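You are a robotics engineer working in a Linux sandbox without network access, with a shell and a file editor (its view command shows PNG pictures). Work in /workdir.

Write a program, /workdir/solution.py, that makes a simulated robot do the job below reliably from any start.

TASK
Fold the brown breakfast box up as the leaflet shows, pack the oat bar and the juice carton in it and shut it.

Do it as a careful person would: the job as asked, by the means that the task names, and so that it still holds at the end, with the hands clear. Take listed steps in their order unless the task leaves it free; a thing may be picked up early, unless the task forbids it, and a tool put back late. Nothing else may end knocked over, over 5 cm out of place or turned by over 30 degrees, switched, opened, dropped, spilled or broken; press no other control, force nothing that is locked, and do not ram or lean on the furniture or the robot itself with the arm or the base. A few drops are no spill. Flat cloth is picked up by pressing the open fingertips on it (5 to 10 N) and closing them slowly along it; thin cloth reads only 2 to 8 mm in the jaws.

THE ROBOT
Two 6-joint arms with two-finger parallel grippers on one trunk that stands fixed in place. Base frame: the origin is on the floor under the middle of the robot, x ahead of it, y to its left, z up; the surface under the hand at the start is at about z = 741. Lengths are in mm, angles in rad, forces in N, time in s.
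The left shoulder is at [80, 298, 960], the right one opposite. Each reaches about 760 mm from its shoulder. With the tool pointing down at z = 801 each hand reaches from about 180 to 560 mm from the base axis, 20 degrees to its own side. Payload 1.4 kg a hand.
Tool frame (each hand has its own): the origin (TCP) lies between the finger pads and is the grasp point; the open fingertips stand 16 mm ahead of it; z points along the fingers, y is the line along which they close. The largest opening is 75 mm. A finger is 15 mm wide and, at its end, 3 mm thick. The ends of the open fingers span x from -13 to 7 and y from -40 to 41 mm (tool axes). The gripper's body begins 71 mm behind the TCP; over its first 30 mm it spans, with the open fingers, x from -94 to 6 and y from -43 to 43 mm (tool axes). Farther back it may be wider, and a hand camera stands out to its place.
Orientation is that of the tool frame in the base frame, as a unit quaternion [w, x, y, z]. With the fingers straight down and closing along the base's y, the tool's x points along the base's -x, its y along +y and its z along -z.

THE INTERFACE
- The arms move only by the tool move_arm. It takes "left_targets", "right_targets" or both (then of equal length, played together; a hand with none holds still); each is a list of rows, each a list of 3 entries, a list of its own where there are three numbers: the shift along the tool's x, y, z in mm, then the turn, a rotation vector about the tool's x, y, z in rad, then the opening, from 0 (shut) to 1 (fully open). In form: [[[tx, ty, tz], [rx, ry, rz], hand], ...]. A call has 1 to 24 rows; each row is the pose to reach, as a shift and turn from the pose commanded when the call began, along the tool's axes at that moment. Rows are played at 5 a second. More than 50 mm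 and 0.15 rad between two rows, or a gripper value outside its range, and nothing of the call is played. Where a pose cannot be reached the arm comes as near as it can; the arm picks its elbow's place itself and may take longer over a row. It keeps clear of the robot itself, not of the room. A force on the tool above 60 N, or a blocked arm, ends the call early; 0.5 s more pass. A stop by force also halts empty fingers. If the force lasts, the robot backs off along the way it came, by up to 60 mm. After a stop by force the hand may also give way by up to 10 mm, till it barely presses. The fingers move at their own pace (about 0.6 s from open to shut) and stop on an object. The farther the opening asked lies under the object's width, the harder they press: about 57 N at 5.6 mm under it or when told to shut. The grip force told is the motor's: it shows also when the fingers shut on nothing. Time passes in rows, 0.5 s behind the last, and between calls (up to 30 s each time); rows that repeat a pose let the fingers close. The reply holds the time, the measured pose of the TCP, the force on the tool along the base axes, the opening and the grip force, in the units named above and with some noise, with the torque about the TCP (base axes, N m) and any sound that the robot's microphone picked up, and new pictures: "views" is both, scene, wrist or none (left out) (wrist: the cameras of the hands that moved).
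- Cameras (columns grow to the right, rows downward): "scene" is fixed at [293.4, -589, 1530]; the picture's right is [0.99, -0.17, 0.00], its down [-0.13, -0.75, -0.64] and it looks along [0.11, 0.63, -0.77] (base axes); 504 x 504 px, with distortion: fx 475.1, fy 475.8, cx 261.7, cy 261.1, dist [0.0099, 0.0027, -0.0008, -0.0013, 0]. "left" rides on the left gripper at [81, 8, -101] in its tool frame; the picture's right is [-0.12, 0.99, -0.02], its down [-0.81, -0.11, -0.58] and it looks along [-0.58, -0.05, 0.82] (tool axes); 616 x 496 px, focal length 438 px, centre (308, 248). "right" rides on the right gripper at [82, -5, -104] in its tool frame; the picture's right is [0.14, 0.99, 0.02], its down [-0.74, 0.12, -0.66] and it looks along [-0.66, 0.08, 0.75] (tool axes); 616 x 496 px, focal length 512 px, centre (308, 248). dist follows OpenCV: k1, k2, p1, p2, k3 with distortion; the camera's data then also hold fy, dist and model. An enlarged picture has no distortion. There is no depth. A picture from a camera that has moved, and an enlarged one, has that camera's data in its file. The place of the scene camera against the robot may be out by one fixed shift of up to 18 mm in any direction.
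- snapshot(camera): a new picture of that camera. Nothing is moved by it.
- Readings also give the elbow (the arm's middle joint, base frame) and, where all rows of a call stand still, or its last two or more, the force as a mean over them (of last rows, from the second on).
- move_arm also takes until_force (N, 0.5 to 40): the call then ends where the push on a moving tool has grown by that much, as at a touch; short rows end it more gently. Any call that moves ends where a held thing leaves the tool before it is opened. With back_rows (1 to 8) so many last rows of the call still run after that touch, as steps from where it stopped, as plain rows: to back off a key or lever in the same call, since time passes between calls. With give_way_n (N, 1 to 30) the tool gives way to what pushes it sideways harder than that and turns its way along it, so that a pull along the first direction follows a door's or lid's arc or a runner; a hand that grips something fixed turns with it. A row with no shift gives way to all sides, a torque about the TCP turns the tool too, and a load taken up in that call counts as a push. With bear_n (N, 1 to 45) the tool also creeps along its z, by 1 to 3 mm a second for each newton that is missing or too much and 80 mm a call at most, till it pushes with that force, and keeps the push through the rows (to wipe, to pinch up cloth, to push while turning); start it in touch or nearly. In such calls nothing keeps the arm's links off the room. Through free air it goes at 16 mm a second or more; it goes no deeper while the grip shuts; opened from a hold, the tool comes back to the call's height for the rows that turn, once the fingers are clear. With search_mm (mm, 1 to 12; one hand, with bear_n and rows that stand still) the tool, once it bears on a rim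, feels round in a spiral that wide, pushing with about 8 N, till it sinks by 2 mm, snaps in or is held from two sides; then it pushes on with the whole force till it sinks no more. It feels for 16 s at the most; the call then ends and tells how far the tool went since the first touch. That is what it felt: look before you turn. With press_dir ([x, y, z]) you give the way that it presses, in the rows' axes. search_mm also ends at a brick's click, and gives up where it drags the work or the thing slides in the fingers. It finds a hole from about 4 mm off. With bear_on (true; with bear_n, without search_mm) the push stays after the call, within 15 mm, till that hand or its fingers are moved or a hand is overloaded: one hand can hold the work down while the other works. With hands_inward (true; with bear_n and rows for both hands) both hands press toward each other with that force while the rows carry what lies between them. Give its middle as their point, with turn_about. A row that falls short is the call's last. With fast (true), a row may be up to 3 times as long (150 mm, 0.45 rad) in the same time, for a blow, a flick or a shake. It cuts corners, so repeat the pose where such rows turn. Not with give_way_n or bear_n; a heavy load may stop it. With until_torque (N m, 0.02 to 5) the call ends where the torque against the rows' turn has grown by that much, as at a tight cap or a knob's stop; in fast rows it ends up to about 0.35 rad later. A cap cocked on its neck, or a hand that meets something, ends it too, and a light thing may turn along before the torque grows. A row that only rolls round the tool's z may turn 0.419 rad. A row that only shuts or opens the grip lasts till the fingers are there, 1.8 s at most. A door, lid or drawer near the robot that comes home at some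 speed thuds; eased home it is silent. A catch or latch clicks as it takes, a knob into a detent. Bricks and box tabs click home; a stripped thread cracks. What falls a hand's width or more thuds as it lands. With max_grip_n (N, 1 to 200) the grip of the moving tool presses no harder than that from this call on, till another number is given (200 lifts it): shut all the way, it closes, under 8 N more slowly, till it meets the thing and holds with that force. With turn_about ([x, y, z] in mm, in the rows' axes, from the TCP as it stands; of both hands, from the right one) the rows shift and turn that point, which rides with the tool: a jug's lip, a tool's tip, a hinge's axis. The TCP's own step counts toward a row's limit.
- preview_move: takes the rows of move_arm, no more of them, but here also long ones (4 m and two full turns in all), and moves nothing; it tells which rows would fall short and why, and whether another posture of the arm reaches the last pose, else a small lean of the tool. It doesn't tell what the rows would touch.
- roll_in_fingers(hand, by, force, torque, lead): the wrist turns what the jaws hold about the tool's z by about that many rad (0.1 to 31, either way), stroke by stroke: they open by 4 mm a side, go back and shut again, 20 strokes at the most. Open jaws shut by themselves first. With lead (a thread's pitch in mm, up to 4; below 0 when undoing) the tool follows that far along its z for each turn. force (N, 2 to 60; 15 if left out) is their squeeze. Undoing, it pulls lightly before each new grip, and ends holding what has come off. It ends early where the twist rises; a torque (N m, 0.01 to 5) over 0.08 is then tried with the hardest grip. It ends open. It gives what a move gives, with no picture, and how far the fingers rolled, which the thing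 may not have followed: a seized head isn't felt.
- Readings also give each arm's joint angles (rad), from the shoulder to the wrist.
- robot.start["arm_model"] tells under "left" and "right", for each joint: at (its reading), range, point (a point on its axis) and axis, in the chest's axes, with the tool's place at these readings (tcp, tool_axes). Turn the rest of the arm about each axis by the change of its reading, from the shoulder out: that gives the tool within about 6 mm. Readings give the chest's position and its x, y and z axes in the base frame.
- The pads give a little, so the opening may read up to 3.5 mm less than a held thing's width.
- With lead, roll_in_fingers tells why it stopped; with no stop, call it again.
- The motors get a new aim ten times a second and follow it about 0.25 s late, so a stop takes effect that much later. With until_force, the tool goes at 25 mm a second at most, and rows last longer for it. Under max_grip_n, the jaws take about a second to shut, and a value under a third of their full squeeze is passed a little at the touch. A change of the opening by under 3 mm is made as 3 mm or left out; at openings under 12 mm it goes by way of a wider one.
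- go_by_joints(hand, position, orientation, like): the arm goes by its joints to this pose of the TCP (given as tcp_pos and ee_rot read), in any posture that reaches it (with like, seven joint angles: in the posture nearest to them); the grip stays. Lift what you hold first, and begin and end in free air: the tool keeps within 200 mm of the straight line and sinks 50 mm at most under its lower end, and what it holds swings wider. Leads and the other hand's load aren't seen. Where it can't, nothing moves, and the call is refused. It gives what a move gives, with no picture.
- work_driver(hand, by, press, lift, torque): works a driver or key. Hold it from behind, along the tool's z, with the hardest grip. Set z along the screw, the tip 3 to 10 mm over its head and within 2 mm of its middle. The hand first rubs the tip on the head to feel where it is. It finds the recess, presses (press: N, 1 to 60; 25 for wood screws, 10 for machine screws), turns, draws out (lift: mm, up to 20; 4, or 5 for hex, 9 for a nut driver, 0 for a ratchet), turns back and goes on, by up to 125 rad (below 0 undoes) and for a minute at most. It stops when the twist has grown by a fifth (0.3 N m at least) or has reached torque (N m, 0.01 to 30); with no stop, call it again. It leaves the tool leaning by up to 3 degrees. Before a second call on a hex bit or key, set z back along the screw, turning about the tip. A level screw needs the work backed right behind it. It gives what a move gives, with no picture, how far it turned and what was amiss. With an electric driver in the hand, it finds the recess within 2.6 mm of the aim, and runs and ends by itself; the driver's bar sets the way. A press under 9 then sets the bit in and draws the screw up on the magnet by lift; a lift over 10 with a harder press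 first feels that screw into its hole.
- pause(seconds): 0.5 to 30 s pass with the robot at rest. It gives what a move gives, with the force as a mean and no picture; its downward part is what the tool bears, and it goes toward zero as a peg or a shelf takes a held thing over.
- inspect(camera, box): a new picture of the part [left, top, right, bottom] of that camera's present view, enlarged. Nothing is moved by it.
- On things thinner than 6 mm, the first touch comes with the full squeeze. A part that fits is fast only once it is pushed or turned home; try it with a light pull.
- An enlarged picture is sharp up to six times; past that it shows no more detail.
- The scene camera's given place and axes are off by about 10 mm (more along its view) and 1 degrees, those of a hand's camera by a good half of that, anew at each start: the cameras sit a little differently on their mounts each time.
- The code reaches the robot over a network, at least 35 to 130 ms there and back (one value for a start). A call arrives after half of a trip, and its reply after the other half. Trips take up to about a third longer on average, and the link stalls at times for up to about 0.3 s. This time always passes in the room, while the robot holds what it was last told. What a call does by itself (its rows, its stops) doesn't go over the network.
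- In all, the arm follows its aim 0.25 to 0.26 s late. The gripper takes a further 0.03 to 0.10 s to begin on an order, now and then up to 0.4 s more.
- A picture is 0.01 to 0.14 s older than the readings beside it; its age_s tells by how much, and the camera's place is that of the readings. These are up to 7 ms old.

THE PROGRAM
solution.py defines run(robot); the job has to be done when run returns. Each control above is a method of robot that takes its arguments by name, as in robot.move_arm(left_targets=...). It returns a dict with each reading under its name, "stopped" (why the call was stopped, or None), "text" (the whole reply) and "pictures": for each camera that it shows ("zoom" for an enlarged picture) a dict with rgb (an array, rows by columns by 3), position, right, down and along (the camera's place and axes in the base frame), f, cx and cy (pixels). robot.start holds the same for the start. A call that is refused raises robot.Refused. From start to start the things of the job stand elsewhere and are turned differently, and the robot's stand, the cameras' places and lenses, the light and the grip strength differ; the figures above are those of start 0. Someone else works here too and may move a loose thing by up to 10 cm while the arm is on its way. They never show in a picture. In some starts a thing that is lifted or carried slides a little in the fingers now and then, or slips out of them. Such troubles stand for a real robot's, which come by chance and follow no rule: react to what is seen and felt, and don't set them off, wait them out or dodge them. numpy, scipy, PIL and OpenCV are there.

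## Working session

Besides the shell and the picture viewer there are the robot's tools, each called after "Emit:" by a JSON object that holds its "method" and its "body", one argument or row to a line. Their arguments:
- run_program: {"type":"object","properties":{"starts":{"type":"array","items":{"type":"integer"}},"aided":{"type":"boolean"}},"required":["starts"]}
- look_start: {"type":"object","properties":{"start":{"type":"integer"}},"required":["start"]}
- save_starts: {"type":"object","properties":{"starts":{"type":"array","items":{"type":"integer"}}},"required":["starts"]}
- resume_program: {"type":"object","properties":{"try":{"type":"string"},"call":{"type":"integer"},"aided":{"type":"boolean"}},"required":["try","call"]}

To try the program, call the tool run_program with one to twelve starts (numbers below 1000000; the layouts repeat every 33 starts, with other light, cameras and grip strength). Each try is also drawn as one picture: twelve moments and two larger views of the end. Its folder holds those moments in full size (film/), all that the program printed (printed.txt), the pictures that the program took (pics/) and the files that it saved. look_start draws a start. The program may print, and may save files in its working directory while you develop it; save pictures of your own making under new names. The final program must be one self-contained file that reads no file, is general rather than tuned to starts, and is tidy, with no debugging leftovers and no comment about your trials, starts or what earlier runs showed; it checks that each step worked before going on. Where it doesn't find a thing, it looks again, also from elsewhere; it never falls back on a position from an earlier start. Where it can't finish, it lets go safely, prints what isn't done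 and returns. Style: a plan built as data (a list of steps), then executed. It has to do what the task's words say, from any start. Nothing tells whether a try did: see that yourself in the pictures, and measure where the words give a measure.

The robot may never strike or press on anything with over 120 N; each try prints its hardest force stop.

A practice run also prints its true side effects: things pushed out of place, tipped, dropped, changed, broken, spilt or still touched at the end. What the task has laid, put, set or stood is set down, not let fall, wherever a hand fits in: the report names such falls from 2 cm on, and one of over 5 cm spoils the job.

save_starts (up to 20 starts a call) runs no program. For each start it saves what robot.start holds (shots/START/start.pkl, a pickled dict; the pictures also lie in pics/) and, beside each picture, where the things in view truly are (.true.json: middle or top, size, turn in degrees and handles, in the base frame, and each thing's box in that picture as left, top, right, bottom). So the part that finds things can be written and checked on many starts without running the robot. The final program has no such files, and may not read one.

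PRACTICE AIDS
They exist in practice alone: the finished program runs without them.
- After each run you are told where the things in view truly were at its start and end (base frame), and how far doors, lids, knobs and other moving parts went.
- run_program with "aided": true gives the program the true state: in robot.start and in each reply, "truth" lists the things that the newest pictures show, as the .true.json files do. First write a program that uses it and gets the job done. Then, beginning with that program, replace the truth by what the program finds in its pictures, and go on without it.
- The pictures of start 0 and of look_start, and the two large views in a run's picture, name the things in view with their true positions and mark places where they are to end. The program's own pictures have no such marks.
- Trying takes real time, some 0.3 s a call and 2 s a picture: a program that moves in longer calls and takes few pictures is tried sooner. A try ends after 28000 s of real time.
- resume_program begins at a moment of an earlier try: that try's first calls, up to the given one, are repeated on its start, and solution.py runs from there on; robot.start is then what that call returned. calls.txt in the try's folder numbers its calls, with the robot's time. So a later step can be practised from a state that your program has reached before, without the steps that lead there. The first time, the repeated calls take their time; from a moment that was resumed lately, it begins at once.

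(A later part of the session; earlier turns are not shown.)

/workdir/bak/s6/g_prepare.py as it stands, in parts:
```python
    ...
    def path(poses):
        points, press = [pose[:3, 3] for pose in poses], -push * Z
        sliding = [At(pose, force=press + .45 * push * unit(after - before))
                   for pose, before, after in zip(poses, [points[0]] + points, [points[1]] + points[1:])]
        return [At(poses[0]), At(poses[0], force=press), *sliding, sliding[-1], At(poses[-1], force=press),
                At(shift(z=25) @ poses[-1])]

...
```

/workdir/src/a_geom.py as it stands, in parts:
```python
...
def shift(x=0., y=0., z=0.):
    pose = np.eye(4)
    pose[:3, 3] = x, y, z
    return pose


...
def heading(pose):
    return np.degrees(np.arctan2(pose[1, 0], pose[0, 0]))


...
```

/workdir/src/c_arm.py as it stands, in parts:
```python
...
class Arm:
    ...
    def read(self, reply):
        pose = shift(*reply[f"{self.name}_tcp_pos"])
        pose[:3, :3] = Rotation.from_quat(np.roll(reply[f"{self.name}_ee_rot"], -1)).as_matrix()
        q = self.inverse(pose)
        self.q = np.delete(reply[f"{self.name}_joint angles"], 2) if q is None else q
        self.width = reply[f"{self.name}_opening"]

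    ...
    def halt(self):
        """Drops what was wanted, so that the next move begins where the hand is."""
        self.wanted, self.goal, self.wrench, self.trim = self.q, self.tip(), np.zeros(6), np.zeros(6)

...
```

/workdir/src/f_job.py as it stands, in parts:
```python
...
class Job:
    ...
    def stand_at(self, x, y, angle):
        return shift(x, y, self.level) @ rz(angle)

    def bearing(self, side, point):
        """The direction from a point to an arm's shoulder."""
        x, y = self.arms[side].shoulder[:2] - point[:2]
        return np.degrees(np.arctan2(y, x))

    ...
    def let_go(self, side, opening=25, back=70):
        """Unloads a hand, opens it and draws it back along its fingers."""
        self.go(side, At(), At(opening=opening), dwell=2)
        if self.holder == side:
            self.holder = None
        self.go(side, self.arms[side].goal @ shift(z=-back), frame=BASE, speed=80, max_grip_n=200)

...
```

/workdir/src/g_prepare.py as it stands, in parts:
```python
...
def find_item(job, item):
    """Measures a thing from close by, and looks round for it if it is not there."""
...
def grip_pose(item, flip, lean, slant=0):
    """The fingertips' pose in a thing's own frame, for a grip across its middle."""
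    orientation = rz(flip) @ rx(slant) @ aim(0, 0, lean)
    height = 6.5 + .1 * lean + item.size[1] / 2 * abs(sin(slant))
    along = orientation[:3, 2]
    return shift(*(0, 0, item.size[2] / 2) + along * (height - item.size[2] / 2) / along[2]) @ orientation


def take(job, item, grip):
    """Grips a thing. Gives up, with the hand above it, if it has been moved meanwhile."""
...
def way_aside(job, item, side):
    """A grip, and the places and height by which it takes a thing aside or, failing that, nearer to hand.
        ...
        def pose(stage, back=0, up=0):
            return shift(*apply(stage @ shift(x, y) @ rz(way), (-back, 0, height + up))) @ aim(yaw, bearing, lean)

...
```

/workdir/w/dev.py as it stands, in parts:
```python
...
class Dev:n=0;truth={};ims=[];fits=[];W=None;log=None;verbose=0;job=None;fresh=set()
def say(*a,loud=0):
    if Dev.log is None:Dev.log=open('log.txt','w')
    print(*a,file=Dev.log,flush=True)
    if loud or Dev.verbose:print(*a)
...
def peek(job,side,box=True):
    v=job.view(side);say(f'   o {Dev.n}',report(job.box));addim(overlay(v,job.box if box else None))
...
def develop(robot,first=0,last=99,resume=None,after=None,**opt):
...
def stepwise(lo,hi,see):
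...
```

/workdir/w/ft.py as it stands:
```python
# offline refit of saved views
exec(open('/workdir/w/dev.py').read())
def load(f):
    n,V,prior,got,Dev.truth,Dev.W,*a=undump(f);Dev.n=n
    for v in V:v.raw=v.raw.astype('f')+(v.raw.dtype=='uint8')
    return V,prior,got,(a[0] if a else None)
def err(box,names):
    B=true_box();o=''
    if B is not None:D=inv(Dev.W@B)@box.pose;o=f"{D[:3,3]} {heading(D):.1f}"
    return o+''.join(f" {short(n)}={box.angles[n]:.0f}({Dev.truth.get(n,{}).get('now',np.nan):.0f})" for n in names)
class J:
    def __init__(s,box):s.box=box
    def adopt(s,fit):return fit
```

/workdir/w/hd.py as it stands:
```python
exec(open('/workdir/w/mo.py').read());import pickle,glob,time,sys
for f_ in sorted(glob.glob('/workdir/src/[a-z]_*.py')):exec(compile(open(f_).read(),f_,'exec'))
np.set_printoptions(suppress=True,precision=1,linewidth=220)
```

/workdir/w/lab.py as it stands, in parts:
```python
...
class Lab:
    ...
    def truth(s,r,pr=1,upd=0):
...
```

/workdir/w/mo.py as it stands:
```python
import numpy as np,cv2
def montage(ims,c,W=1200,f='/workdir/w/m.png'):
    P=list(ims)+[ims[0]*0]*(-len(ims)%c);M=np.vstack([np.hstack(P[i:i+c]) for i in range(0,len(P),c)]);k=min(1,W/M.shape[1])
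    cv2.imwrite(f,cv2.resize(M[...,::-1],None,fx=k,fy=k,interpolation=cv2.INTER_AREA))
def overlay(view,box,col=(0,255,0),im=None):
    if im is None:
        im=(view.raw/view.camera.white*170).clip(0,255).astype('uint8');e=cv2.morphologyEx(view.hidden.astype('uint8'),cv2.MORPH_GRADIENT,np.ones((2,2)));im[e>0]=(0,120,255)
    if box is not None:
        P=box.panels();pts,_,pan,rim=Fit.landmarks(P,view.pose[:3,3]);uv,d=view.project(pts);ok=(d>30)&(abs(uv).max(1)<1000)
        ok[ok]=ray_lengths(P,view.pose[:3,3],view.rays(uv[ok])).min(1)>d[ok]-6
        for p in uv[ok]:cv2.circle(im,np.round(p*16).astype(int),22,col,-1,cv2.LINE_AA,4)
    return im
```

```bash
cd /workdir && sed -n 1,98p src/e_items.py; for s in 0 1 3; do grep -B2 -A1 crack runs/085_start$s/log.txt | sed -E 's/ +/ /g' | cut -c1-120; done; ls runs/110_start16/pics | sed -n '150,220p' | grep png | tr '\n' ' '
```

```text
FLOOR_TONES = (-1.35, -1.55, -1.77)  # log colour of the box's inside against the grey table


class Item:
    """A thing to pack. Its pose is on the table under its middle, with x along its length."""

    CORNERS = np.array(list(itertools.product((-.5, .5), (-.5, .5), (0, 1))))
    WAYS = np.c_[cos(np.arange(0, 360, 10)), sin(np.arange(0, 360, 10))]

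    def __init__(self, name, size, weight, grip, colour):
        self.name, self.weight, self.grip, self.colour = name, weight, grip, colour
        self.usual = self.size = np.array(size, float)
        self.pose = None

    def block(self):
        return Block(self.pose @ shift(z=self.size[2] / 2), self.size / 2)

    def mask(self, view):
        tones = np.log(view.raw / view.camera.white)
        return (self.colour(*cv2.split(tones)) & ~view.hidden & (view.raw.max(-1) > 25)).astype("uint8")

    def spot(self, view, level):
        """The likeliest patch of this thing's colour on the table: its merit, place and outline."""
        mask, balanced = self.mask(view), view.raw / view.camera.white
        grey = (np.ptp(np.log(balanced), axis=-1) < .17) & (balanced[..., 1] > .4)
        count, labels = cv2.connectedComponents(cv2.dilate(mask, np.ones((45, 45))))
        found = []
        for label in np.flatnonzero(np.bincount(labels[mask > 0], minlength=count) > 150):
            hull = cv2.convexHull(np.argwhere((labels == label) & (mask > 0))[:, ::-1].astype("int32"))[:, 0]
            ground = view.on_level(hull, level + self.size[2] / 2)
            place, sides, _ = cv2.minAreaRect(ground[:, :2].astype("f"))
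            ring = cv2.polylines(np.zeros_like(mask), [hull], True, 1, 30)
            ring = (cv2.fillConvexPoly(ring, hull, 0) > 0) & ~view.hidden
            fill = max(sides) / self.usual[0]
            if 130 < place[0] < 740 and abs(place[1]) < 660 and .3 < fill < 1.9 and grey[ring].mean() > .3:
                found.append((grey[ring].mean() * min(fill, 1), np.array([*place, level]), hull))
        return max(found, key=lambda entry: entry[0], default=None)

    def measure(self, views, level):
        """Fits a brick to the outlines in some views. Gives how well it fits, in mm."""
        spots = [(view, *spot[1:]) for view in views if (spot := self.spot(view, level))]
        if not spots:
            return np.inf
        sights = []
        for view, place, hull in spots:
            edge = cv2.dilate(np.pad(view.hidden[1:-1, 1:-1], 1, constant_values=1).astype("uint8"), np.ones((13, 13)))
            outermost = hull[(hull @ self.WAYS.T).argmax(0)]
            sights.append((view, (outermost * self.WAYS).sum(1), edge[outermost[:, 1], outermost[:, 0]] > 0,
                           view.project(place)[1] / view.focal))

        def brick(values, shape):
            return shift(*values[:2], level) @ rz(values[2]), shape * (1 + values[[3, 3, 4]] / 100)

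        def misfit(values, shape):
            pose, size = brick(values, shape)
            rows = [values[3:] / 2 + (values[3:] / 8) ** 5]
            for view, extent, cut, scale in sights:
                over = ((view.project(apply(pose, self.CORNERS * size))[0] @ self.WAYS.T).max(0) - extent) * scale - .5
                rows.append(np.where(over < 0, over, ~cut * over / (1 + abs(over)) ** .7))
            return np.concatenate(rows)

        fits = [(least_squares(misfit, [*spots[0][1][:2], angle, 0, 0], args=(shape,), max_nfev=30), shape)
                for shape in (self.usual, self.usual[[0, 2, 1]]) for angle in (0, 45, 90, 135)]
        best, shape = min(fits, key=lambda entry: entry[0].cost)
        self.pose, self.size = brick(best.x, shape)
        whole = sum(np.mean(~cut) for _, _, cut, _ in sights)
        return np.sqrt(np.mean(best.fun ** 2)) if whole > .85 else 9.

    def seen_at(self, pose, view, slack):
        """Whether a view shows this thing's colour at a pose, and next to none just beside it."""
        def count(margin):
            corners = view.project(apply(pose, self.CORNERS * (self.size + (2 * margin, 2 * margin, 2))))[0]
            hull = cv2.convexHull(corners.clip(-5000, 5000).astype("int32"))
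            area = cv2.fillConvexPoly(np.zeros_like(mask), hull, 1) & ~view.hidden
            return (mask & area).sum(), area.sum()

        mask = self.mask(view)
        (within, area), (near, _), (around, _) = count(0), count(slack), count(slack + 20)
        return within > .08 * area + 50 and near > .96 * around

    def seen_in(self, box, view):
        """The points within the box's walls, 2 mm apart, where a view shows this thing's colour.

        The light in there is dim and brown, so colours are judged against the floor's.
        """
        grid = np.dstack([*np.mgrid[-98:99:2, -62:63:2], np.full((99, 63), THICK + self.size[2])])
        pixels, depth = view.project(apply(box.pose, grid))
        walls = ray_lengths(box.panels(), view.pose[:3, 3], view.rays(pixels.reshape(-1, 2))).min(1)
        shown = (walls.reshape(depth.shape) > depth) & (sample(view.hidden.astype("f"), pixels) == 0)
        if not shown.any():
            return grid[shown]
        tones = [np.log(sample(channel, pixels)) for channel in cv2.split(view.raw)]
        shown &= self.colour(*(tone - np.median(tone[shown]) + usual for tone, usual in zip(tones, FLOOR_TONES)))
        return grid[cv2.morphologyEx(shown.astype("uint8"), cv2.MORPH_OPEN, np.ones((3, 3))) > 0]


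113 l [587 335 763] e[ 3.7 -0.4 -1.7] f[-1.1 0. 2.8] w46.2
114 l [587 335 751] e[-5.5 -1.1 -2.5] f[0.1 0.1 1.4] w46.2
 !! 115 ['heard: crack'] 
115 l [574 334 800] e[ 1. -0.7 1.8] f[-0.5 0.1 0.8] w74.5
119 r [ 333 -139 763] e[ 0.1 -1.8 -1. ] f[-0.3 0.2 0.8] w43.0
120 r [ 333 -139 751] e[ 0.4 -2.3 -0. ] f[-0.4 0.5 -1.4] w43.0
 !! 121 ['heard: crack'] 
121 r [ 342 -139 801] e[ 1. -0.3 -0.7] f[-0.1 0.1 0.3] w74.5
111 r [ 587 -335 763] e[-2.3 -2.3 0.7] f[0.3 0.3 1.4] w47.5
112 r [ 587 -335 751] e[-4.9 -1.8 -1.7] f[0.2 0.3 1.6] w47.5
 !! 113 ['heard: crack'] 
113 r [ 574 -334 800] e[ 2.3 -2. -0.1] f[-0.5 0.3 0.8] w75.0
313_left.png 322_left.png 324_left.png 342_left.png 344_left.png 351_left.png 353_left.png 355_left.png 358_left.png 360_left.png 373_left.png 375_left.png 377_left.png 384_left.png 386_left.png 394_left.png 396_left.png 397_left.png 399_left.png 401_left.png 409_left.png 411_left.png 413_left.png 429_right.png 431_right.png 434_right.png 436_right.png 438_right.png 451_right.png 453_right.png 455_right.png 464_right.png 466_right.png 468_right.png 478_right.png 487_right.png 
```

```bash
cd /workdir && cat > solution.py <<'E'
exec(open('/workdir/w/dev.py').read())
TRIES=1
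def b(job):
    c=Rig.call
    def call(s,control,**k):
        r=c(s,control,**k)
        if 'left_opening' in r and r['left_opening']<60:say('     g',Dev.n,r['left_opening'],r['left_grip_force'],r['left_ft_force'])
        return r
    Rig.call=call
    stepwise(3,3,lambda j:0)(job)
    tk=take
    def t(job,item,grip):
        r=tk(job,item,grip);peek(job,-1,False);return r
    globals()['take']=t
def a(job):
    item=job.items['juice carton']
    for f in(4,6,8):
        item.grip=f;g=grip_pose(item,180*(cos(heading(item.pose)-job.bearing(-1,item.pose[:3,3]))<0),20);take(job,item,g)
        job.go(-1,At(shift(z=40)@g,force=1.3*Z),frame=item.pose,speed=70,dwell=10);peek(job,-1,False);t=Dev.truth['juice carton'];say(t['centre'],t['tilt'])
        job.go(-1,g,frame=item.pose,speed=30);job.let_go(-1,FULL,50);find_item(job,item)
def run(robot):develop(robot,first=2,last=3,resume=('110_start12',100),before=b,after=a,items=0)
E
python - <<'E'
exec(open('/workdir/w/mo.py').read())
import glob
exec(open('/workdir/w/ft.py').read())
ims=[]
for n in(322,324,342,344):pass
for f in sorted(glob.glob('/workdir/runs/110_start16/pics/*_left.png')):
    n=int(os.path.basename(f)[:3])
    if 322<=n<=362:ims.append((n,f))
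print([n for n,f in ims])
montage([(255*(cv2.imread(f)[::-1,::-1,::-1]/255)**.7).astype('uint8') for n,f in ims if n in(326,327,328,329,349,350,351,352,353,354,355)][:6] or [np.zeros((9,9,3),'uint8')],3,1100,'/workdir/w/m2.png')
E
```

```text
[322, 324, 342, 344, 351, 353, 355, 358, 360]
```

Emit:
{"method": "resume_program", "body": {
  "try": "110_start12",
  "call": 100,
  "aided": true
}}

```text
start 12: the program ran to its end; ended at 349 s after 73 calls; force stops 0; side effects: none; picture: runs/112_start12/film.png
truly, at the start (base frame, mm): brown breakfast box middle [393.0, 104.0, 743.0], turned -89.0 degrees; oat bar middle [391.0, -240.0, 751.0], turned -13.0 degrees; brown breakfast box inside top [397.0, 104.0, 745.0], turned -89.0 degrees; juice carton middle [257.0, 445.0, 756.0], turned 154.0 degrees; brown breakfast box right front ear middle [297.0, -33.0, 743.0], turned to -0.0 degrees (shut 90.0, open 0.0); brown breakfast box right outer wall middle [396.0, -39.0, 743.0], turned to 0.0 degrees (shut 90.0, open 0.0); brown breakfast box front wall middle [293.0, 102.0, 743.0], turned to 0.0 degrees (shut 90.0, open 0.0); brown breakfast box right wall top middle [397.0, -77.0, 743.0], turned to 0.0 degrees (shut 90.0, open 0.0); brown breakfast box left wall top middle [390.0, 284.0, 743.0], turned to 0.0 degrees (shut 90.0, open 0.0); brown breakfast box right inner wall middle [398.0, -114.0, 743.0], turned to 0.0 degrees (shut 90.0, open 0.0); brown breakfast box left inner wall middle [389.0, 322.0, 743.0], turned to 0.0 degrees (shut 90.0, open 0.0); brown breakfast box left outer wall middle [390.0, 247.0, 743.0], turned to 0.0 degrees (shut 90.0, open 0.0); brown breakfast box left front ear middle [291.0, 236.0, 743.0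], turned to -0.0 degrees (shut 90.0, open 0.0); brown breakfast box left back ear middle [490.0, 241.0, 743.0], turned to 0.0 degrees (shut 90.0, open 0.0); brown breakfast box right back ear middle [496.0, -29.0, 743.0], turned to 0.0 degrees (shut 90.0, open 0.0); brown breakfast box back wall middle [495.0, 106.0, 743.0], turned to -0.0 degrees (shut 90.0, open 0.0)
truly, at the end (base frame, mm): brown breakfast box middle [393.0, 104.0, 743.0], turned -89.0 degrees; oat bar middle [583.0, -334.0, 751.0], turned -4.0 degrees; brown breakfast box inside top [397.0, 104.0, 745.0], turned -89.0 degrees; juice carton middle [576.0, 341.0, 756.0], turned 91.0 degrees; brown breakfast box left back ear middle [490.0, 241.0, 743.0], turned to 0.0 degrees (shut 90.0, open 0.0); brown breakfast box left lid wing middle [592.0, 231.0, 743.0], turned to 0.0 degrees (shut 90.0, open 0.0); brown breakfast box left wall top middle [390.0, 284.0, 743.0], turned to 0.0 degrees (shut 90.0, open 0.0); brown breakfast box left outer wall middle [390.0, 247.0, 743.0], turned to 0.0 degrees (shut 90.0, open 0.0); brown breakfast box left inner wall middle [389.0, 322.0, 743.0], turned to 0.0 degrees (shut 90.0, open 0.0); brown breakfast box back wall middle [495.0, 106.0, 743.0], turned to -0.0 degrees (shut 90.0, open 0.0); brown breakfast box lid middle [594.0, 108.0, 743.0], turned to -0.0 degrees (shut 90.0, open 0.0); brown breakfast box left front ear middle [291.0, 236.0, 743.0], turned to -0.0 degrees (shut 90.0, open 0.0); brown breakfast box tuck flap middle [690.0, 110.0, 743.0], turned to -0.0 degrees (shut 90.0, open 0.0); brown breakfast box right inner wall middle [398.0, -114.0, 743.0], turned to 0.0 degrees (shut 90.0, open 0.0); leaflet middle [814.0, 191.0, 875.0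], turned -83.0 degrees; brown breakfast box right wall top middle [397.0, -77.0, 743.0], turned to 0.0 degrees (shut 90.0, open 0.0)
truly, parts that move: brown breakfast box right front ear turns from 90 (shut) to 0 (open) degrees: -0 at the start, -0 to -0 on the way, -0 at the end; brown breakfast box right outer wall turns from 90 (shut) to 0 (open) degrees: 0 at the start, 0 to 0 on the way, 0 at the end; brown breakfast box front wall turns from 90 (shut) to 0 (open) degrees: 0 at the start, 0 to 0 on the way, 0 at the end; brown breakfast box right wall top turns from 90 (shut) to 0 (open) degrees: 0 at the start, 0 to 0 on the way, 0 at the end; brown breakfast box left wall top turns from 90 (shut) to 0 (open) degrees: 0 at the start, 0 to 0 on the way, 0 at the end; brown breakfast box right inner wall turns from 90 (shut) to 0 (open) degrees: 0 at the start, 0 to 0 on the way, 0 at the end; brown breakfast box left inner wall turns from 90 (shut) to 0 (open) degrees: 0 at the start, 0 to 0 on the way, 0 at the end; brown breakfast box left outer wall turns from 90 (shut) to 0 (open) degrees: 0 at the start, 0 to 0 on the way, 0 at the end
done 130s
```

```bash
cd /workdir && sed -E 's/ +/ /g' runs/112*/log.txt | cut -c1-110 | grep -v "^ o "
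```

```text
== 100: 2 put the juice carton aside
 i 104 juice carton 1.4 [254.9 444.4] 64 [76.6 44.5 30. ] ERR [-0.2 -0.5 0.5] -0 true size [45.0, 77.0, 29.0]
107 l [2 0 8] e[-2.6 2.2 -0.3] f[ 0.4 -0.4 -0.6] w69.1
 g 110 43.5 5.3 [0.4, 0.3, 0.4]
110 l [-346 -128 8] e[-1.3 0.8 0.5] f[ 0.1 0.1 -0.6] w43.5
 g 112 40.6 6.7 [-0.9, -0.7, -3.7]
112 l [256 446 766] e[2.7 3.4 1.8] f[-0.2 -0.6 1. ] w40.6
 g 113 40.6 6.8 [-0.2, 0.2, -4.3]
113 l [256 446 766] e[1.1 2.3 1.8] f[ 0.2 -0.2 -0.1] w40.6
 g 114 40.6 6.6 [-3.8, -1.0, 0.3]
114 l [322 424 766] e[3.7 1.3 1.3] f[-0.1 0.1 0.1] w40.6
 g 115 40.6 7.4 [-4.7, -1.0, -0.2]
115 l [388 402 766] e[2.3 1.4 1.6] f[-0.2 -0.2 0.9] w40.6
 g 116 40.6 6.7 [-5.6, -1.1, 0.4]
116 l [455 380 766] e[5.4 2.1 1.3] f[-0.4 -0.3 0.7] w40.6
 g 117 40.6 6.3 [-6.6, -1.0, 0.8]
117 l [521 357 766] e[ 3.4 -0.2 1.8] f[-1.1 -0. 3.1] w40.6
 g 118 40.6 7.5 [-10.2, -0.3, 0.1]
118 l [587 335 766] e[3.9 2.1 0.4] f[-1.7 -0.4 4.6] w40.6
 g 119 40.6 6.9 [-1.0, 0.5, 3.4]
119 l [587 335 754] e[-4. 1.4 -0.1] f[-0.4 -0.3 2.8] w40.6
120 l [-227 201 8] e[-1.3 -4.1 -2.5] f[ 0.2 -0.5 3.2] w74.6
121 l [574 334 802] e[-0.7 1. 0.6] f[-1.3 -0.3 4. ] w74.6
 i 125 juice carton 1.3 [580. 339.] 3 [76.6 44.6 30.1] ERR [-0.1 2.1 0.6] 0 true size [45.0, 77.0, 29.0]
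== 125: end
128 l [2 0 8] e[-2.2 0.7 -1.9] f[ 0.3 -0.1 -0. ] w68.5
 g 131 41.0 4.0 [3.8, -0.6, -0.1]
131 l [-231 196 8] e[-0.1 -0.3 -0.1] f[ 0.1 -0.5 1.2] w41.0
 g 133 41.0 3.6 [0.9, -0.7, -4.3]
133 l [ 2 0 48] e[6.1 0.6 7.6] f[ 0.6 -0.1 -1.7] w41.0
[589.0, 340.0, 804.0] 1
 g 135 41.0 3.1 [-1.7, -0.1, 2.7]
135 l [2 0 8] e[-4.8 0.3 -2.2] f[ 0.2 -0.1 0.9] w41.0
136 l [-231 196 8] e[-0.2 -3.6 -2.5] f[ 0.1 -0. 1.1] w74.9
137 l [565 338 801] e[2.7 0. 1.1] f[-0.2 0. -0.4] w74.9
 i 141 juice carton 1.3 [576.3 340.8] 3 [76.5 44.5 30.1] ERR [0.2 1.9 0.6] 1 true size [45.0, 77.0, 29.0]
144 l [2 0 8] e[-3.5 0.4 -1.1] f[-0. -0.1 1.1] w67.8
 g 147 41.0 4.8 [8.9, 0.3, 0.4]
147 l [-233 192 8] e[ 0.3 -0.6 0.2] f[-0. -0.2 0.7] w41.0
 g 149 40.6 5.2 [0.5, -0.5, -3.1]
149 l [ 2 0 48] e[ 5.7 0.2 10.8] f[ 0.8 0. -2.1] w40.6
[585.0, 342.0, 807.0] 1
 g 151 41.0 4.6 [1.6, 0.2, 3.0]
151 l [2 0 8] e[-5.4 0. -1.7] f[-0.2 -0. 2.1] w41.0
152 l [-233 192 8] e[ 0.4 -6.2 -4.3] f[ 0. -0.3 2.6] w74.9
153 l [562 340 801] e[ 1.9 -0.8 1.7] f[-0.3 0.1 0. ] w74.9
 i 157 juice carton 1.3 [572.1 342.4] 2 [76.6 44.5 30.2] ERR [-0.1 1.5 0.6] -0 true size [45.0, 77.0, 29.0]
160 l [2 0 8] e[-3.7 1.8 -1.8] f[-0.2 -0.3 1.5] w68.8
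 g 163 40.6 7.1 [-1.0, 0.2, 2.7]
163 l [-235 188 8] e[ 1.4 -6.1 -4.1] f[-0.1 -0.1 1.9] w40.6
 g 165 40.6 6.8 [-0.1, 0.1, -3.1]
165 l [ 2 0 48] e[ 3.1 -0.9 9.5] f[-0.1 0.1 0.6] w40.6
[582.0, 342.0, 808.0] 2
 g 167 40.6 7.0 [1.2, 0.9, 0.9]
167 l [2 0 8] e[-5. -1.4 -2.8] f[-0. 0.1 1.4] w40.6
168 l [-235 188 8] e[ 1.5 -3.2 -2.7] f[-0.1 -0.3 1.5] w74.6
169 l [557 342 801] e[ 4.2 -1.9 1.6] f[ 0.3 0.3 -1.7] w74.6
 i 173 juice carton 1.3 [574.3 340.3] 0 [76.2 44.3 29.9] ERR [ 0.2 -0.6 0.5] -1 true size [45.0, 77.0, 29.0]
== 173: end2
done 130s
```

View /workdir/w/m.png

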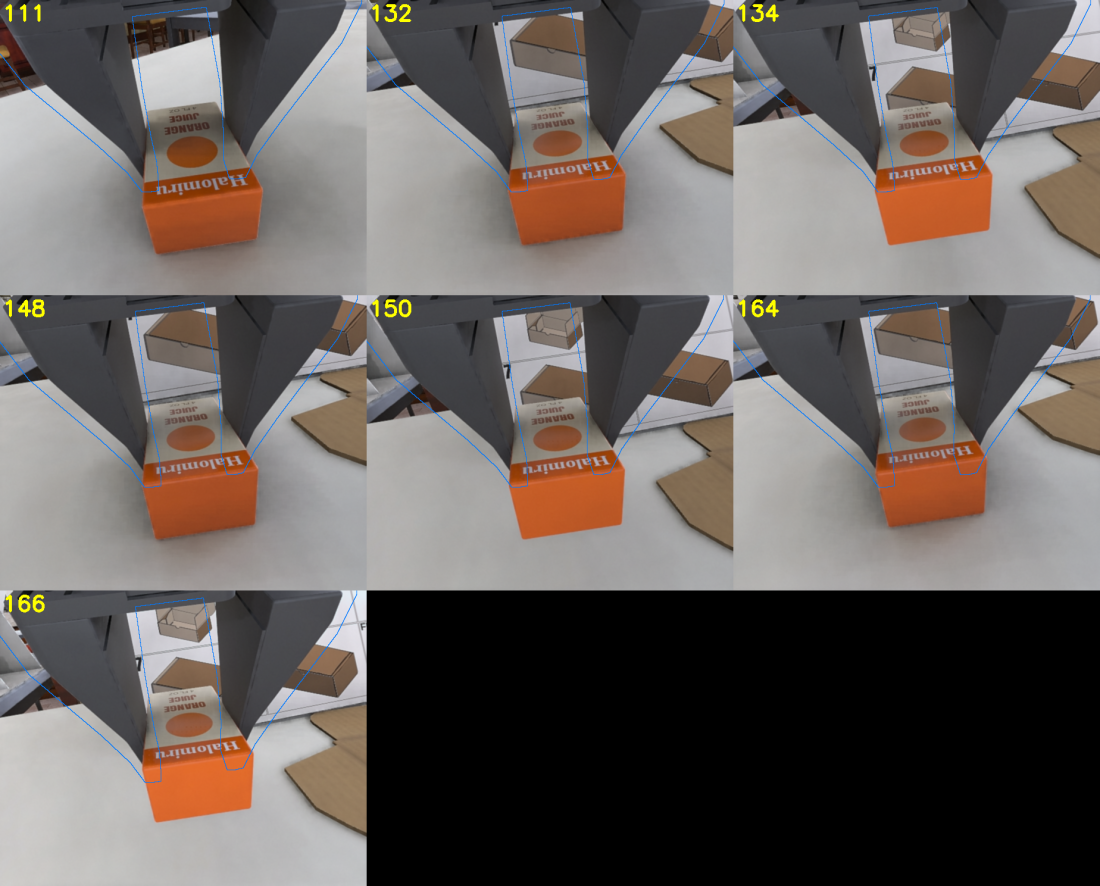

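```bash
cd /workdir && cat > solution.py <<'E'
exec(open('/workdir/w/dev.py').read())
TRIES=1
def b(job):
    r=Dev.robot.start;say(r['left_opening'],r['left_grip_force'],loud=1)
    for a in job.arms.values():a.read(r);a.command=a.q;a.halt();a.in_step=False
    arm=job.arms[-1];arm.opening=0;item=job.items['juice carton'];item.pose=job.stand_at(254.6,444.4,64);item.size=np.array([76.7,44.6,30.1])
    grip,places,lift=way_aside(job,item,-1)
    def play(s,rows,**k):
        while rows[arm]:
            pl(s,{arm:rows[arm][:3]});rows={arm:rows[arm][3:]};peek(job,-1,False);t=Dev.truth['juice carton'];say(Dev.n,L[0]['left_opening'],L[0]['left_grip_force'],t['centre'],t['tilt'],t['yaw'],'crack' in L[0]['text'],loud=1)
    c=Rig.call;L=[0]
    def call(s,control,**k):
        r=c(s,control,**k)
        if control=='move_arm':L[0]=r
        return r
    Rig.call=call;pl=Rig.play;Rig.play=play
    carried=[At(place@shift(z=lift)@grip,force=(0,0,1.3)) for place in places]
    peek(job,-1,False);job.go(-1,carried[0],*carried,frame=BASE,speed=80)
def run(robot):develop(robot,first=2,last=2,resume=('110_start12',100),before=b)
E
```

```text
(no output)
```

Emit:
{"method": "resume_program", "body": {
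  "try": "110_start12",
  "call": 110,
  "aided": true
}}

```text
start 12: the program ran to its end; ended at 260 s after 19 calls; force stops 0; side effects: togo juice broken; togo juice is still touched; picture: runs/113_start12/film.png
truly, at the start (base frame, mm): brown breakfast box middle [393.0, 104.0, 743.0], turned -89.0 degrees; oat bar middle [391.0, -240.0, 751.0], turned -13.0 degrees; brown breakfast box inside top [397.0, 104.0, 745.0], turned -89.0 degrees; juice carton middle [257.0, 445.0, 756.0], turned 154.0 degrees; brown breakfast box right front ear middle [297.0, -33.0, 743.0], turned to -0.0 degrees (shut 90.0, open 0.0); brown breakfast box right outer wall middle [396.0, -39.0, 743.0], turned to 0.0 degrees (shut 90.0, open 0.0); brown breakfast box front wall middle [293.0, 102.0, 743.0], turned to 0.0 degrees (shut 90.0, open 0.0); brown breakfast box right wall top middle [397.0, -77.0, 743.0], turned to 0.0 degrees (shut 90.0, open 0.0); brown breakfast box left wall top middle [390.0, 284.0, 743.0], turned to 0.0 degrees (shut 90.0, open 0.0); brown breakfast box right inner wall middle [398.0, -114.0, 743.0], turned to 0.0 degrees (shut 90.0, open 0.0); brown breakfast box left inner wall middle [389.0, 322.0, 743.0], turned to 0.0 degrees (shut 90.0, open 0.0); brown breakfast box left outer wall middle [390.0, 247.0, 743.0], turned to 0.0 degrees (shut 90.0, open 0.0); brown breakfast box left front ear middle [291.0, 236.0, 743.0], turned to -0.0 degrees (shut 90.0, open 0.0); brown breakfast box left back ear middle [490.0, 241.0, 743.0], turned to 0.0 degrees (shut 90.0, open 0.0); brown breakfast box right back ear middle [496.0, -29.0, 743.0], turned to 0.0 degrees (shut 90.0, open 0.0); brown breakfast box back wall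 middle [495.0, 106.0, 743.0], turned to -0.0 degrees (shut 90.0, open 0.0)
truly, at the end (base frame, mm): brown breakfast box middle [393.0, 104.0, 743.0], turned -89.0 degrees; oat bar middle [583.0, -334.0, 751.0], turned -4.0 degrees; juice carton middle [588.0, 337.0, 765.0], turned 94.0 degrees; brown breakfast box left lid wing middle [592.0, 231.0, 743.0], turned to 0.0 degrees (shut 90.0, open 0.0); brown breakfast box left back ear middle [490.0, 241.0, 743.0], turned to 0.0 degrees (shut 90.0, open 0.0); brown breakfast box left inner wall middle [389.0, 322.0, 743.0], turned to 0.0 degrees (shut 90.0, open 0.0); brown breakfast box left wall top middle [390.0, 284.0, 743.0], turned to 0.0 degrees (shut 90.0, open 0.0); brown breakfast box left outer wall middle [390.0, 247.0, 743.0], turned to 0.0 degrees (shut 90.0, open 0.0); brown breakfast box lid middle [594.0, 108.0, 743.0], turned to -0.0 degrees (shut 90.0, open 0.0); brown breakfast box back wall middle [495.0, 106.0, 743.0], turned to -0.0 degrees (shut 90.0, open 0.0); brown breakfast box tuck flap middle [690.0, 110.0, 743.0], turned to -0.0 degrees (shut 90.0, open 0.0); leaflet middle [814.0, 191.0, 875.0], turned -83.0 degrees; brown breakfast box right inner wall middle [398.0, -114.0, 743.0], turned to 0.0 degrees (shut 90.0, open 0.0); brown breakfast box right wall top middle [397.0, -77.0, 743.0], turned to 0.0 degrees (shut 90.0, open 0.0); brown breakfast box left front ear middle [291.0, 236.0, 743.0], turned to -0.0 degrees (shut 90.0, open 0.0); brown breakfast box right back ear middle [496.0, -29.0, 743.0], turned to 0.0 degrees (shut 90.0, open 0.0)
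truly, parts that move: brown breakfast box right front ear turns from 90 (shut) to 0 (open) degrees: -0 at the start, -0 to -0 on the way, -0 at the end; brown breakfast box right outer wall turns from 90 (shut) to 0 (open) degrees: 0 at the start, 0 to 0 on the way, 0 at the end; brown breakfast box front wall turns from 90 (shut) to 0 (open) degrees: 0 at the start, 0 to 0 on the way, 0 at the end; brown breakfast box right wall top turns from 90 (shut) to 0 (open) degrees: 0 at the start, 0 to 0 on the way, 0 at the end; brown breakfast box left wall top turns from 90 (shut) to 0 (open) degrees: 0 at the start, 0 to 0 on the way, 0 at the end; brown breakfast box right inner wall turns from 90 (shut) to 0 (open) degrees: 0 at the start, 0 to 0 on the way, 0 at the end; brown breakfast box left inner wall turns from 90 (shut) to 0 (open) degrees: 0 at the start, 0 to 0 on the way, 0 at the end; brown breakfast box left outer wall turns from 90 (shut) to 0 (open) degrees: 0 at the start, 0 to 0 on the way, 0 at the end
41.6 14.7
103 40.3 6.9 [267.0, 439.0, 773.0] 0 151.0 False
105 40.3 7.0 [308.0, 426.0, 772.0] 0 144.0 False
107 40.3 6.3 [347.0, 414.0, 772.0] 0 137.0 False
109 40.3 7.6 [388.0, 401.0, 771.0] 1 130.0 False
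111 40.3 6.8 [427.0, 390.0, 766.0] 2 123.0 False
113 40.3 6.6 [468.0, 373.0, 765.0] 2 115.0 False
115 40.3 6.5 [509.0, 363.0, 765.0] 2 108.0 False
117 40.3 7.4 [549.0, 350.0, 766.0] 2 101.0 False
119 40.3 6.9 [589.0, 337.0, 766.0] 2 94.0 False
done 27s
```

```bash
cd /workdir && ls -la . src w | head -100 && cat solution.py && wc -l src/*.py
```

```text
.:
total 48
drwxr-xr-x   9 agent agent 4096 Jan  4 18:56 .
drwxr-xr-x  22 root  root  4096 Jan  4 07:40 ..
drwxr-xr-x   9 agent agent 4096 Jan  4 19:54 bak
-rw-r--r--   1 agent agent   59 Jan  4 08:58 dry.sh
-rw-r--r--   1 agent agent 1770 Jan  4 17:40 log.txt
drwxr-xr-x   2 agent agent 4096 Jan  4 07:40 pics
drwxr-xr-x 153 agent agent 4096 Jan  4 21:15 runs
drwxr-xr-x  22 agent agent 4096 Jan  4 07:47 shots
-rw-r--r--   1 agent agent 1087 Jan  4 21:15 solution.py
drwxr-xr-x   2 agent agent 4096 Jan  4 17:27 src
drwxr-xr-x   3 agent agent 4096 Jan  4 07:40 start0
drwxr-xr-x   2 agent agent 4096 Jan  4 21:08 w

src:
total 124
drwxr-xr-x 2 agent agent  4096 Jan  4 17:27 .
drwxr-xr-x 9 agent agent  4096 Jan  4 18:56 ..
-rw-r--r-- 1 agent agent  3166 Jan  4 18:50 a_geom.py
-rw-r--r-- 1 agent agent  4149 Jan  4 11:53 b_box.py
-rw-r--r-- 1 agent agent 18987 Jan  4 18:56 c_arm.py
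-rw-r--r-- 1 agent agent 19055 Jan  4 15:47 d_see.py
-rw-r--r-- 1 agent agent  5698 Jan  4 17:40 e_items.py
-rw-r--r-- 1 agent agent  7384 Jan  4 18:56 f_job.py
-rw-r--r-- 1 agent agent 13776 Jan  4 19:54 g_prepare.py
-rw-r--r-- 1 agent agent  7405 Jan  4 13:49 h_walls.py
-rw-r--r-- 1 agent agent  7097 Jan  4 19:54 i_sides.py
-rw-r--r-- 1 agent agent  3842 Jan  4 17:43 j_pack.py
-rw-r--r-- 1 agent agent  7594 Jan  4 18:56 k_lid.py
-rw-r--r-- 1 agent agent  2804 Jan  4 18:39 z_plan.py

w:
total 4960
drwxr-xr-x 2 agent agent    4096 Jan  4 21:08 .
drwxr-xr-x 9 agent agent    4096 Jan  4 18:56 ..
-rw-r--r-- 1 agent agent    3683 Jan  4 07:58 base0.py
-rw-r--r-- 1 agent agent 3512630 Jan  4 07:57 blank.png
-rw-r--r-- 1 agent agent   12852 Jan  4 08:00 cal6.pkl
-rw-r--r-- 1 agent agent   22316 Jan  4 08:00 cal6b.pkl
-rw-r--r-- 1 agent agent  108647 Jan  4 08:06 cal6c.pkl
-rw-r--r-- 1 agent agent     573 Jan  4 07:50 cat.py
-rw-r--r-- 1 agent agent    1964 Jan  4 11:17 design.py
-rw-r--r-- 1 agent agent    9065 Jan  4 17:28 dev.py
-rw-r--r-- 1 agent agent    4756 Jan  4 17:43 dry.py
-rw-r--r-- 1 agent agent    1485 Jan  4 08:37 e_back.py
-rw-r--r-- 1 agent agent     827 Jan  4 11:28 ed.py
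-rw-r--r-- 1 agent agent     556 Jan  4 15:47 ft.py
-rw-r--r-- 1 agent agent      77 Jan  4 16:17 full.py
-rw-r--r-- 1 agent agent     223 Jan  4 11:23 hd.py
-rw-r--r-- 1 agent agent     735 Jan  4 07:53 kin0.py
-rw-r--r-- 1 agent agent   37220 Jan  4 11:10 lab.py
-rwxr-xr-x 1 agent agent     296 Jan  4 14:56 lg
-rw-r--r-- 1 agent agent  730856 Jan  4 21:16 m.png
-rw-r--r-- 1 agent agent  468792 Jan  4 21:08 m2.png
-rw-r--r-- 1 agent agent     853 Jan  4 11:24 mo.py
-rw-r--r-- 1 agent agent     286 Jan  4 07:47 mont.py
-rw-r--r-- 1 agent agent    1855 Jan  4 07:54 mosaic.py
-rw-r--r-- 1 agent agent    1871 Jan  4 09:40 opt.py
-rwxr-xr-x 1 agent agent     748 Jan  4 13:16 ov
-rw-r--r-- 1 agent agent     822 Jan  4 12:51 sc.py
-rw-r--r-- 1 agent agent    1612 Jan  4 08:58 sph.pkl
-rw-r--r-- 1 agent agent     707 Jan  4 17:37 t1.py
-rw-r--r-- 1 agent agent    1265 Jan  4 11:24 t10.py
-rw-r--r-- 1 agent agent     807 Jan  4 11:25 t11.py
-rw-r--r-- 1 agent agent    1541 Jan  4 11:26 t12.py
-rw-r--r-- 1 agent agent     934 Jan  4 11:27 t13.py
-rw-r--r-- 1 agent agent     922 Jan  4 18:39 t2.py
-rw-r--r-- 1 agent agent    1390 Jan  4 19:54 t3.py
-rw-r--r-- 1 agent agent     679 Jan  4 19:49 t4.py
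-rw-r--r-- 1 agent agent     760 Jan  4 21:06 t5.py
-rw-r--r-- 1 agent agent    2536 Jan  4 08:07 t6.py
-rw-r--r-- 1 agent agent    3082 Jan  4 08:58 t7.py
-rw-r--r-- 1 agent agent     954 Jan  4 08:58 t8.py
-rw-r--r-- 1 agent agent     755 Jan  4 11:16 t9.py
-rwxr-xr-x 1 agent agent     325 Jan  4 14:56 tl
-rw-r--r-- 1 agent agent    1234 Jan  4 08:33 top.py
-rw-r--r-- 1 agent agent    4947 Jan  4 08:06 vis0.py
exec(open('/workdir/w/dev.py').read())
TRIES=1
def b(job):
    r=Dev.robot.start;say(r['left_opening'],r['left_grip_force'],loud=1)
    for a in job.arms.values():a.read(r);a.command=a.q;a.halt();a.in_step=False
    arm=job.arms[-1];arm.opening=0;item=job.items['juice carton'];item.pose=job.stand_at(254.6,444.4,64);item.size=np.array([76.7,44.6,30.1])
    grip,places,lift=way_aside(job,item,-1)
    def play(s,rows,**k):
        while rows[arm]:
            pl(s,{arm:rows[arm][:3]});rows={arm:rows[arm][3:]};peek(job,-1,False);t=Dev.truth['juice carton'];say(Dev.n,L[0]['left_opening'],L[0]['left_grip_force'],t['centre'],t['tilt'],t['yaw'],'crack' in L[0]['text'],loud=1)
    c=Rig.call;L=[0]
    def call(s,control,**k):
        r=c(s,control,**k)
        if control=='move_arm':L[0]=r
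        return r
    Rig.call=call;pl=Rig.play;Rig.play=play
    carried=[At(place@shift(z=lift)@grip,force=(0,0,1.3)) for place in places]
    peek(job,-1,False);job.go(-1,carried[0],*carried,frame=BASE,speed=80)
def run(robot):develop(robot,first=2,last=2,resume=('110_start12',100),before=b)
   123 src/a_geom.py
    94 src/b_box.py
   358 src/c_arm.py
   360 src/d_see.py
   102 src/e_items.py
   149 src/f_job.py
   275 src/g_prepare.py
   153 src/h_walls.py
   140 src/i_sides.py
    82 src/j_pack.py
   174 src/k_lid.py
    61 src/z_plan.py
  2071 total
```

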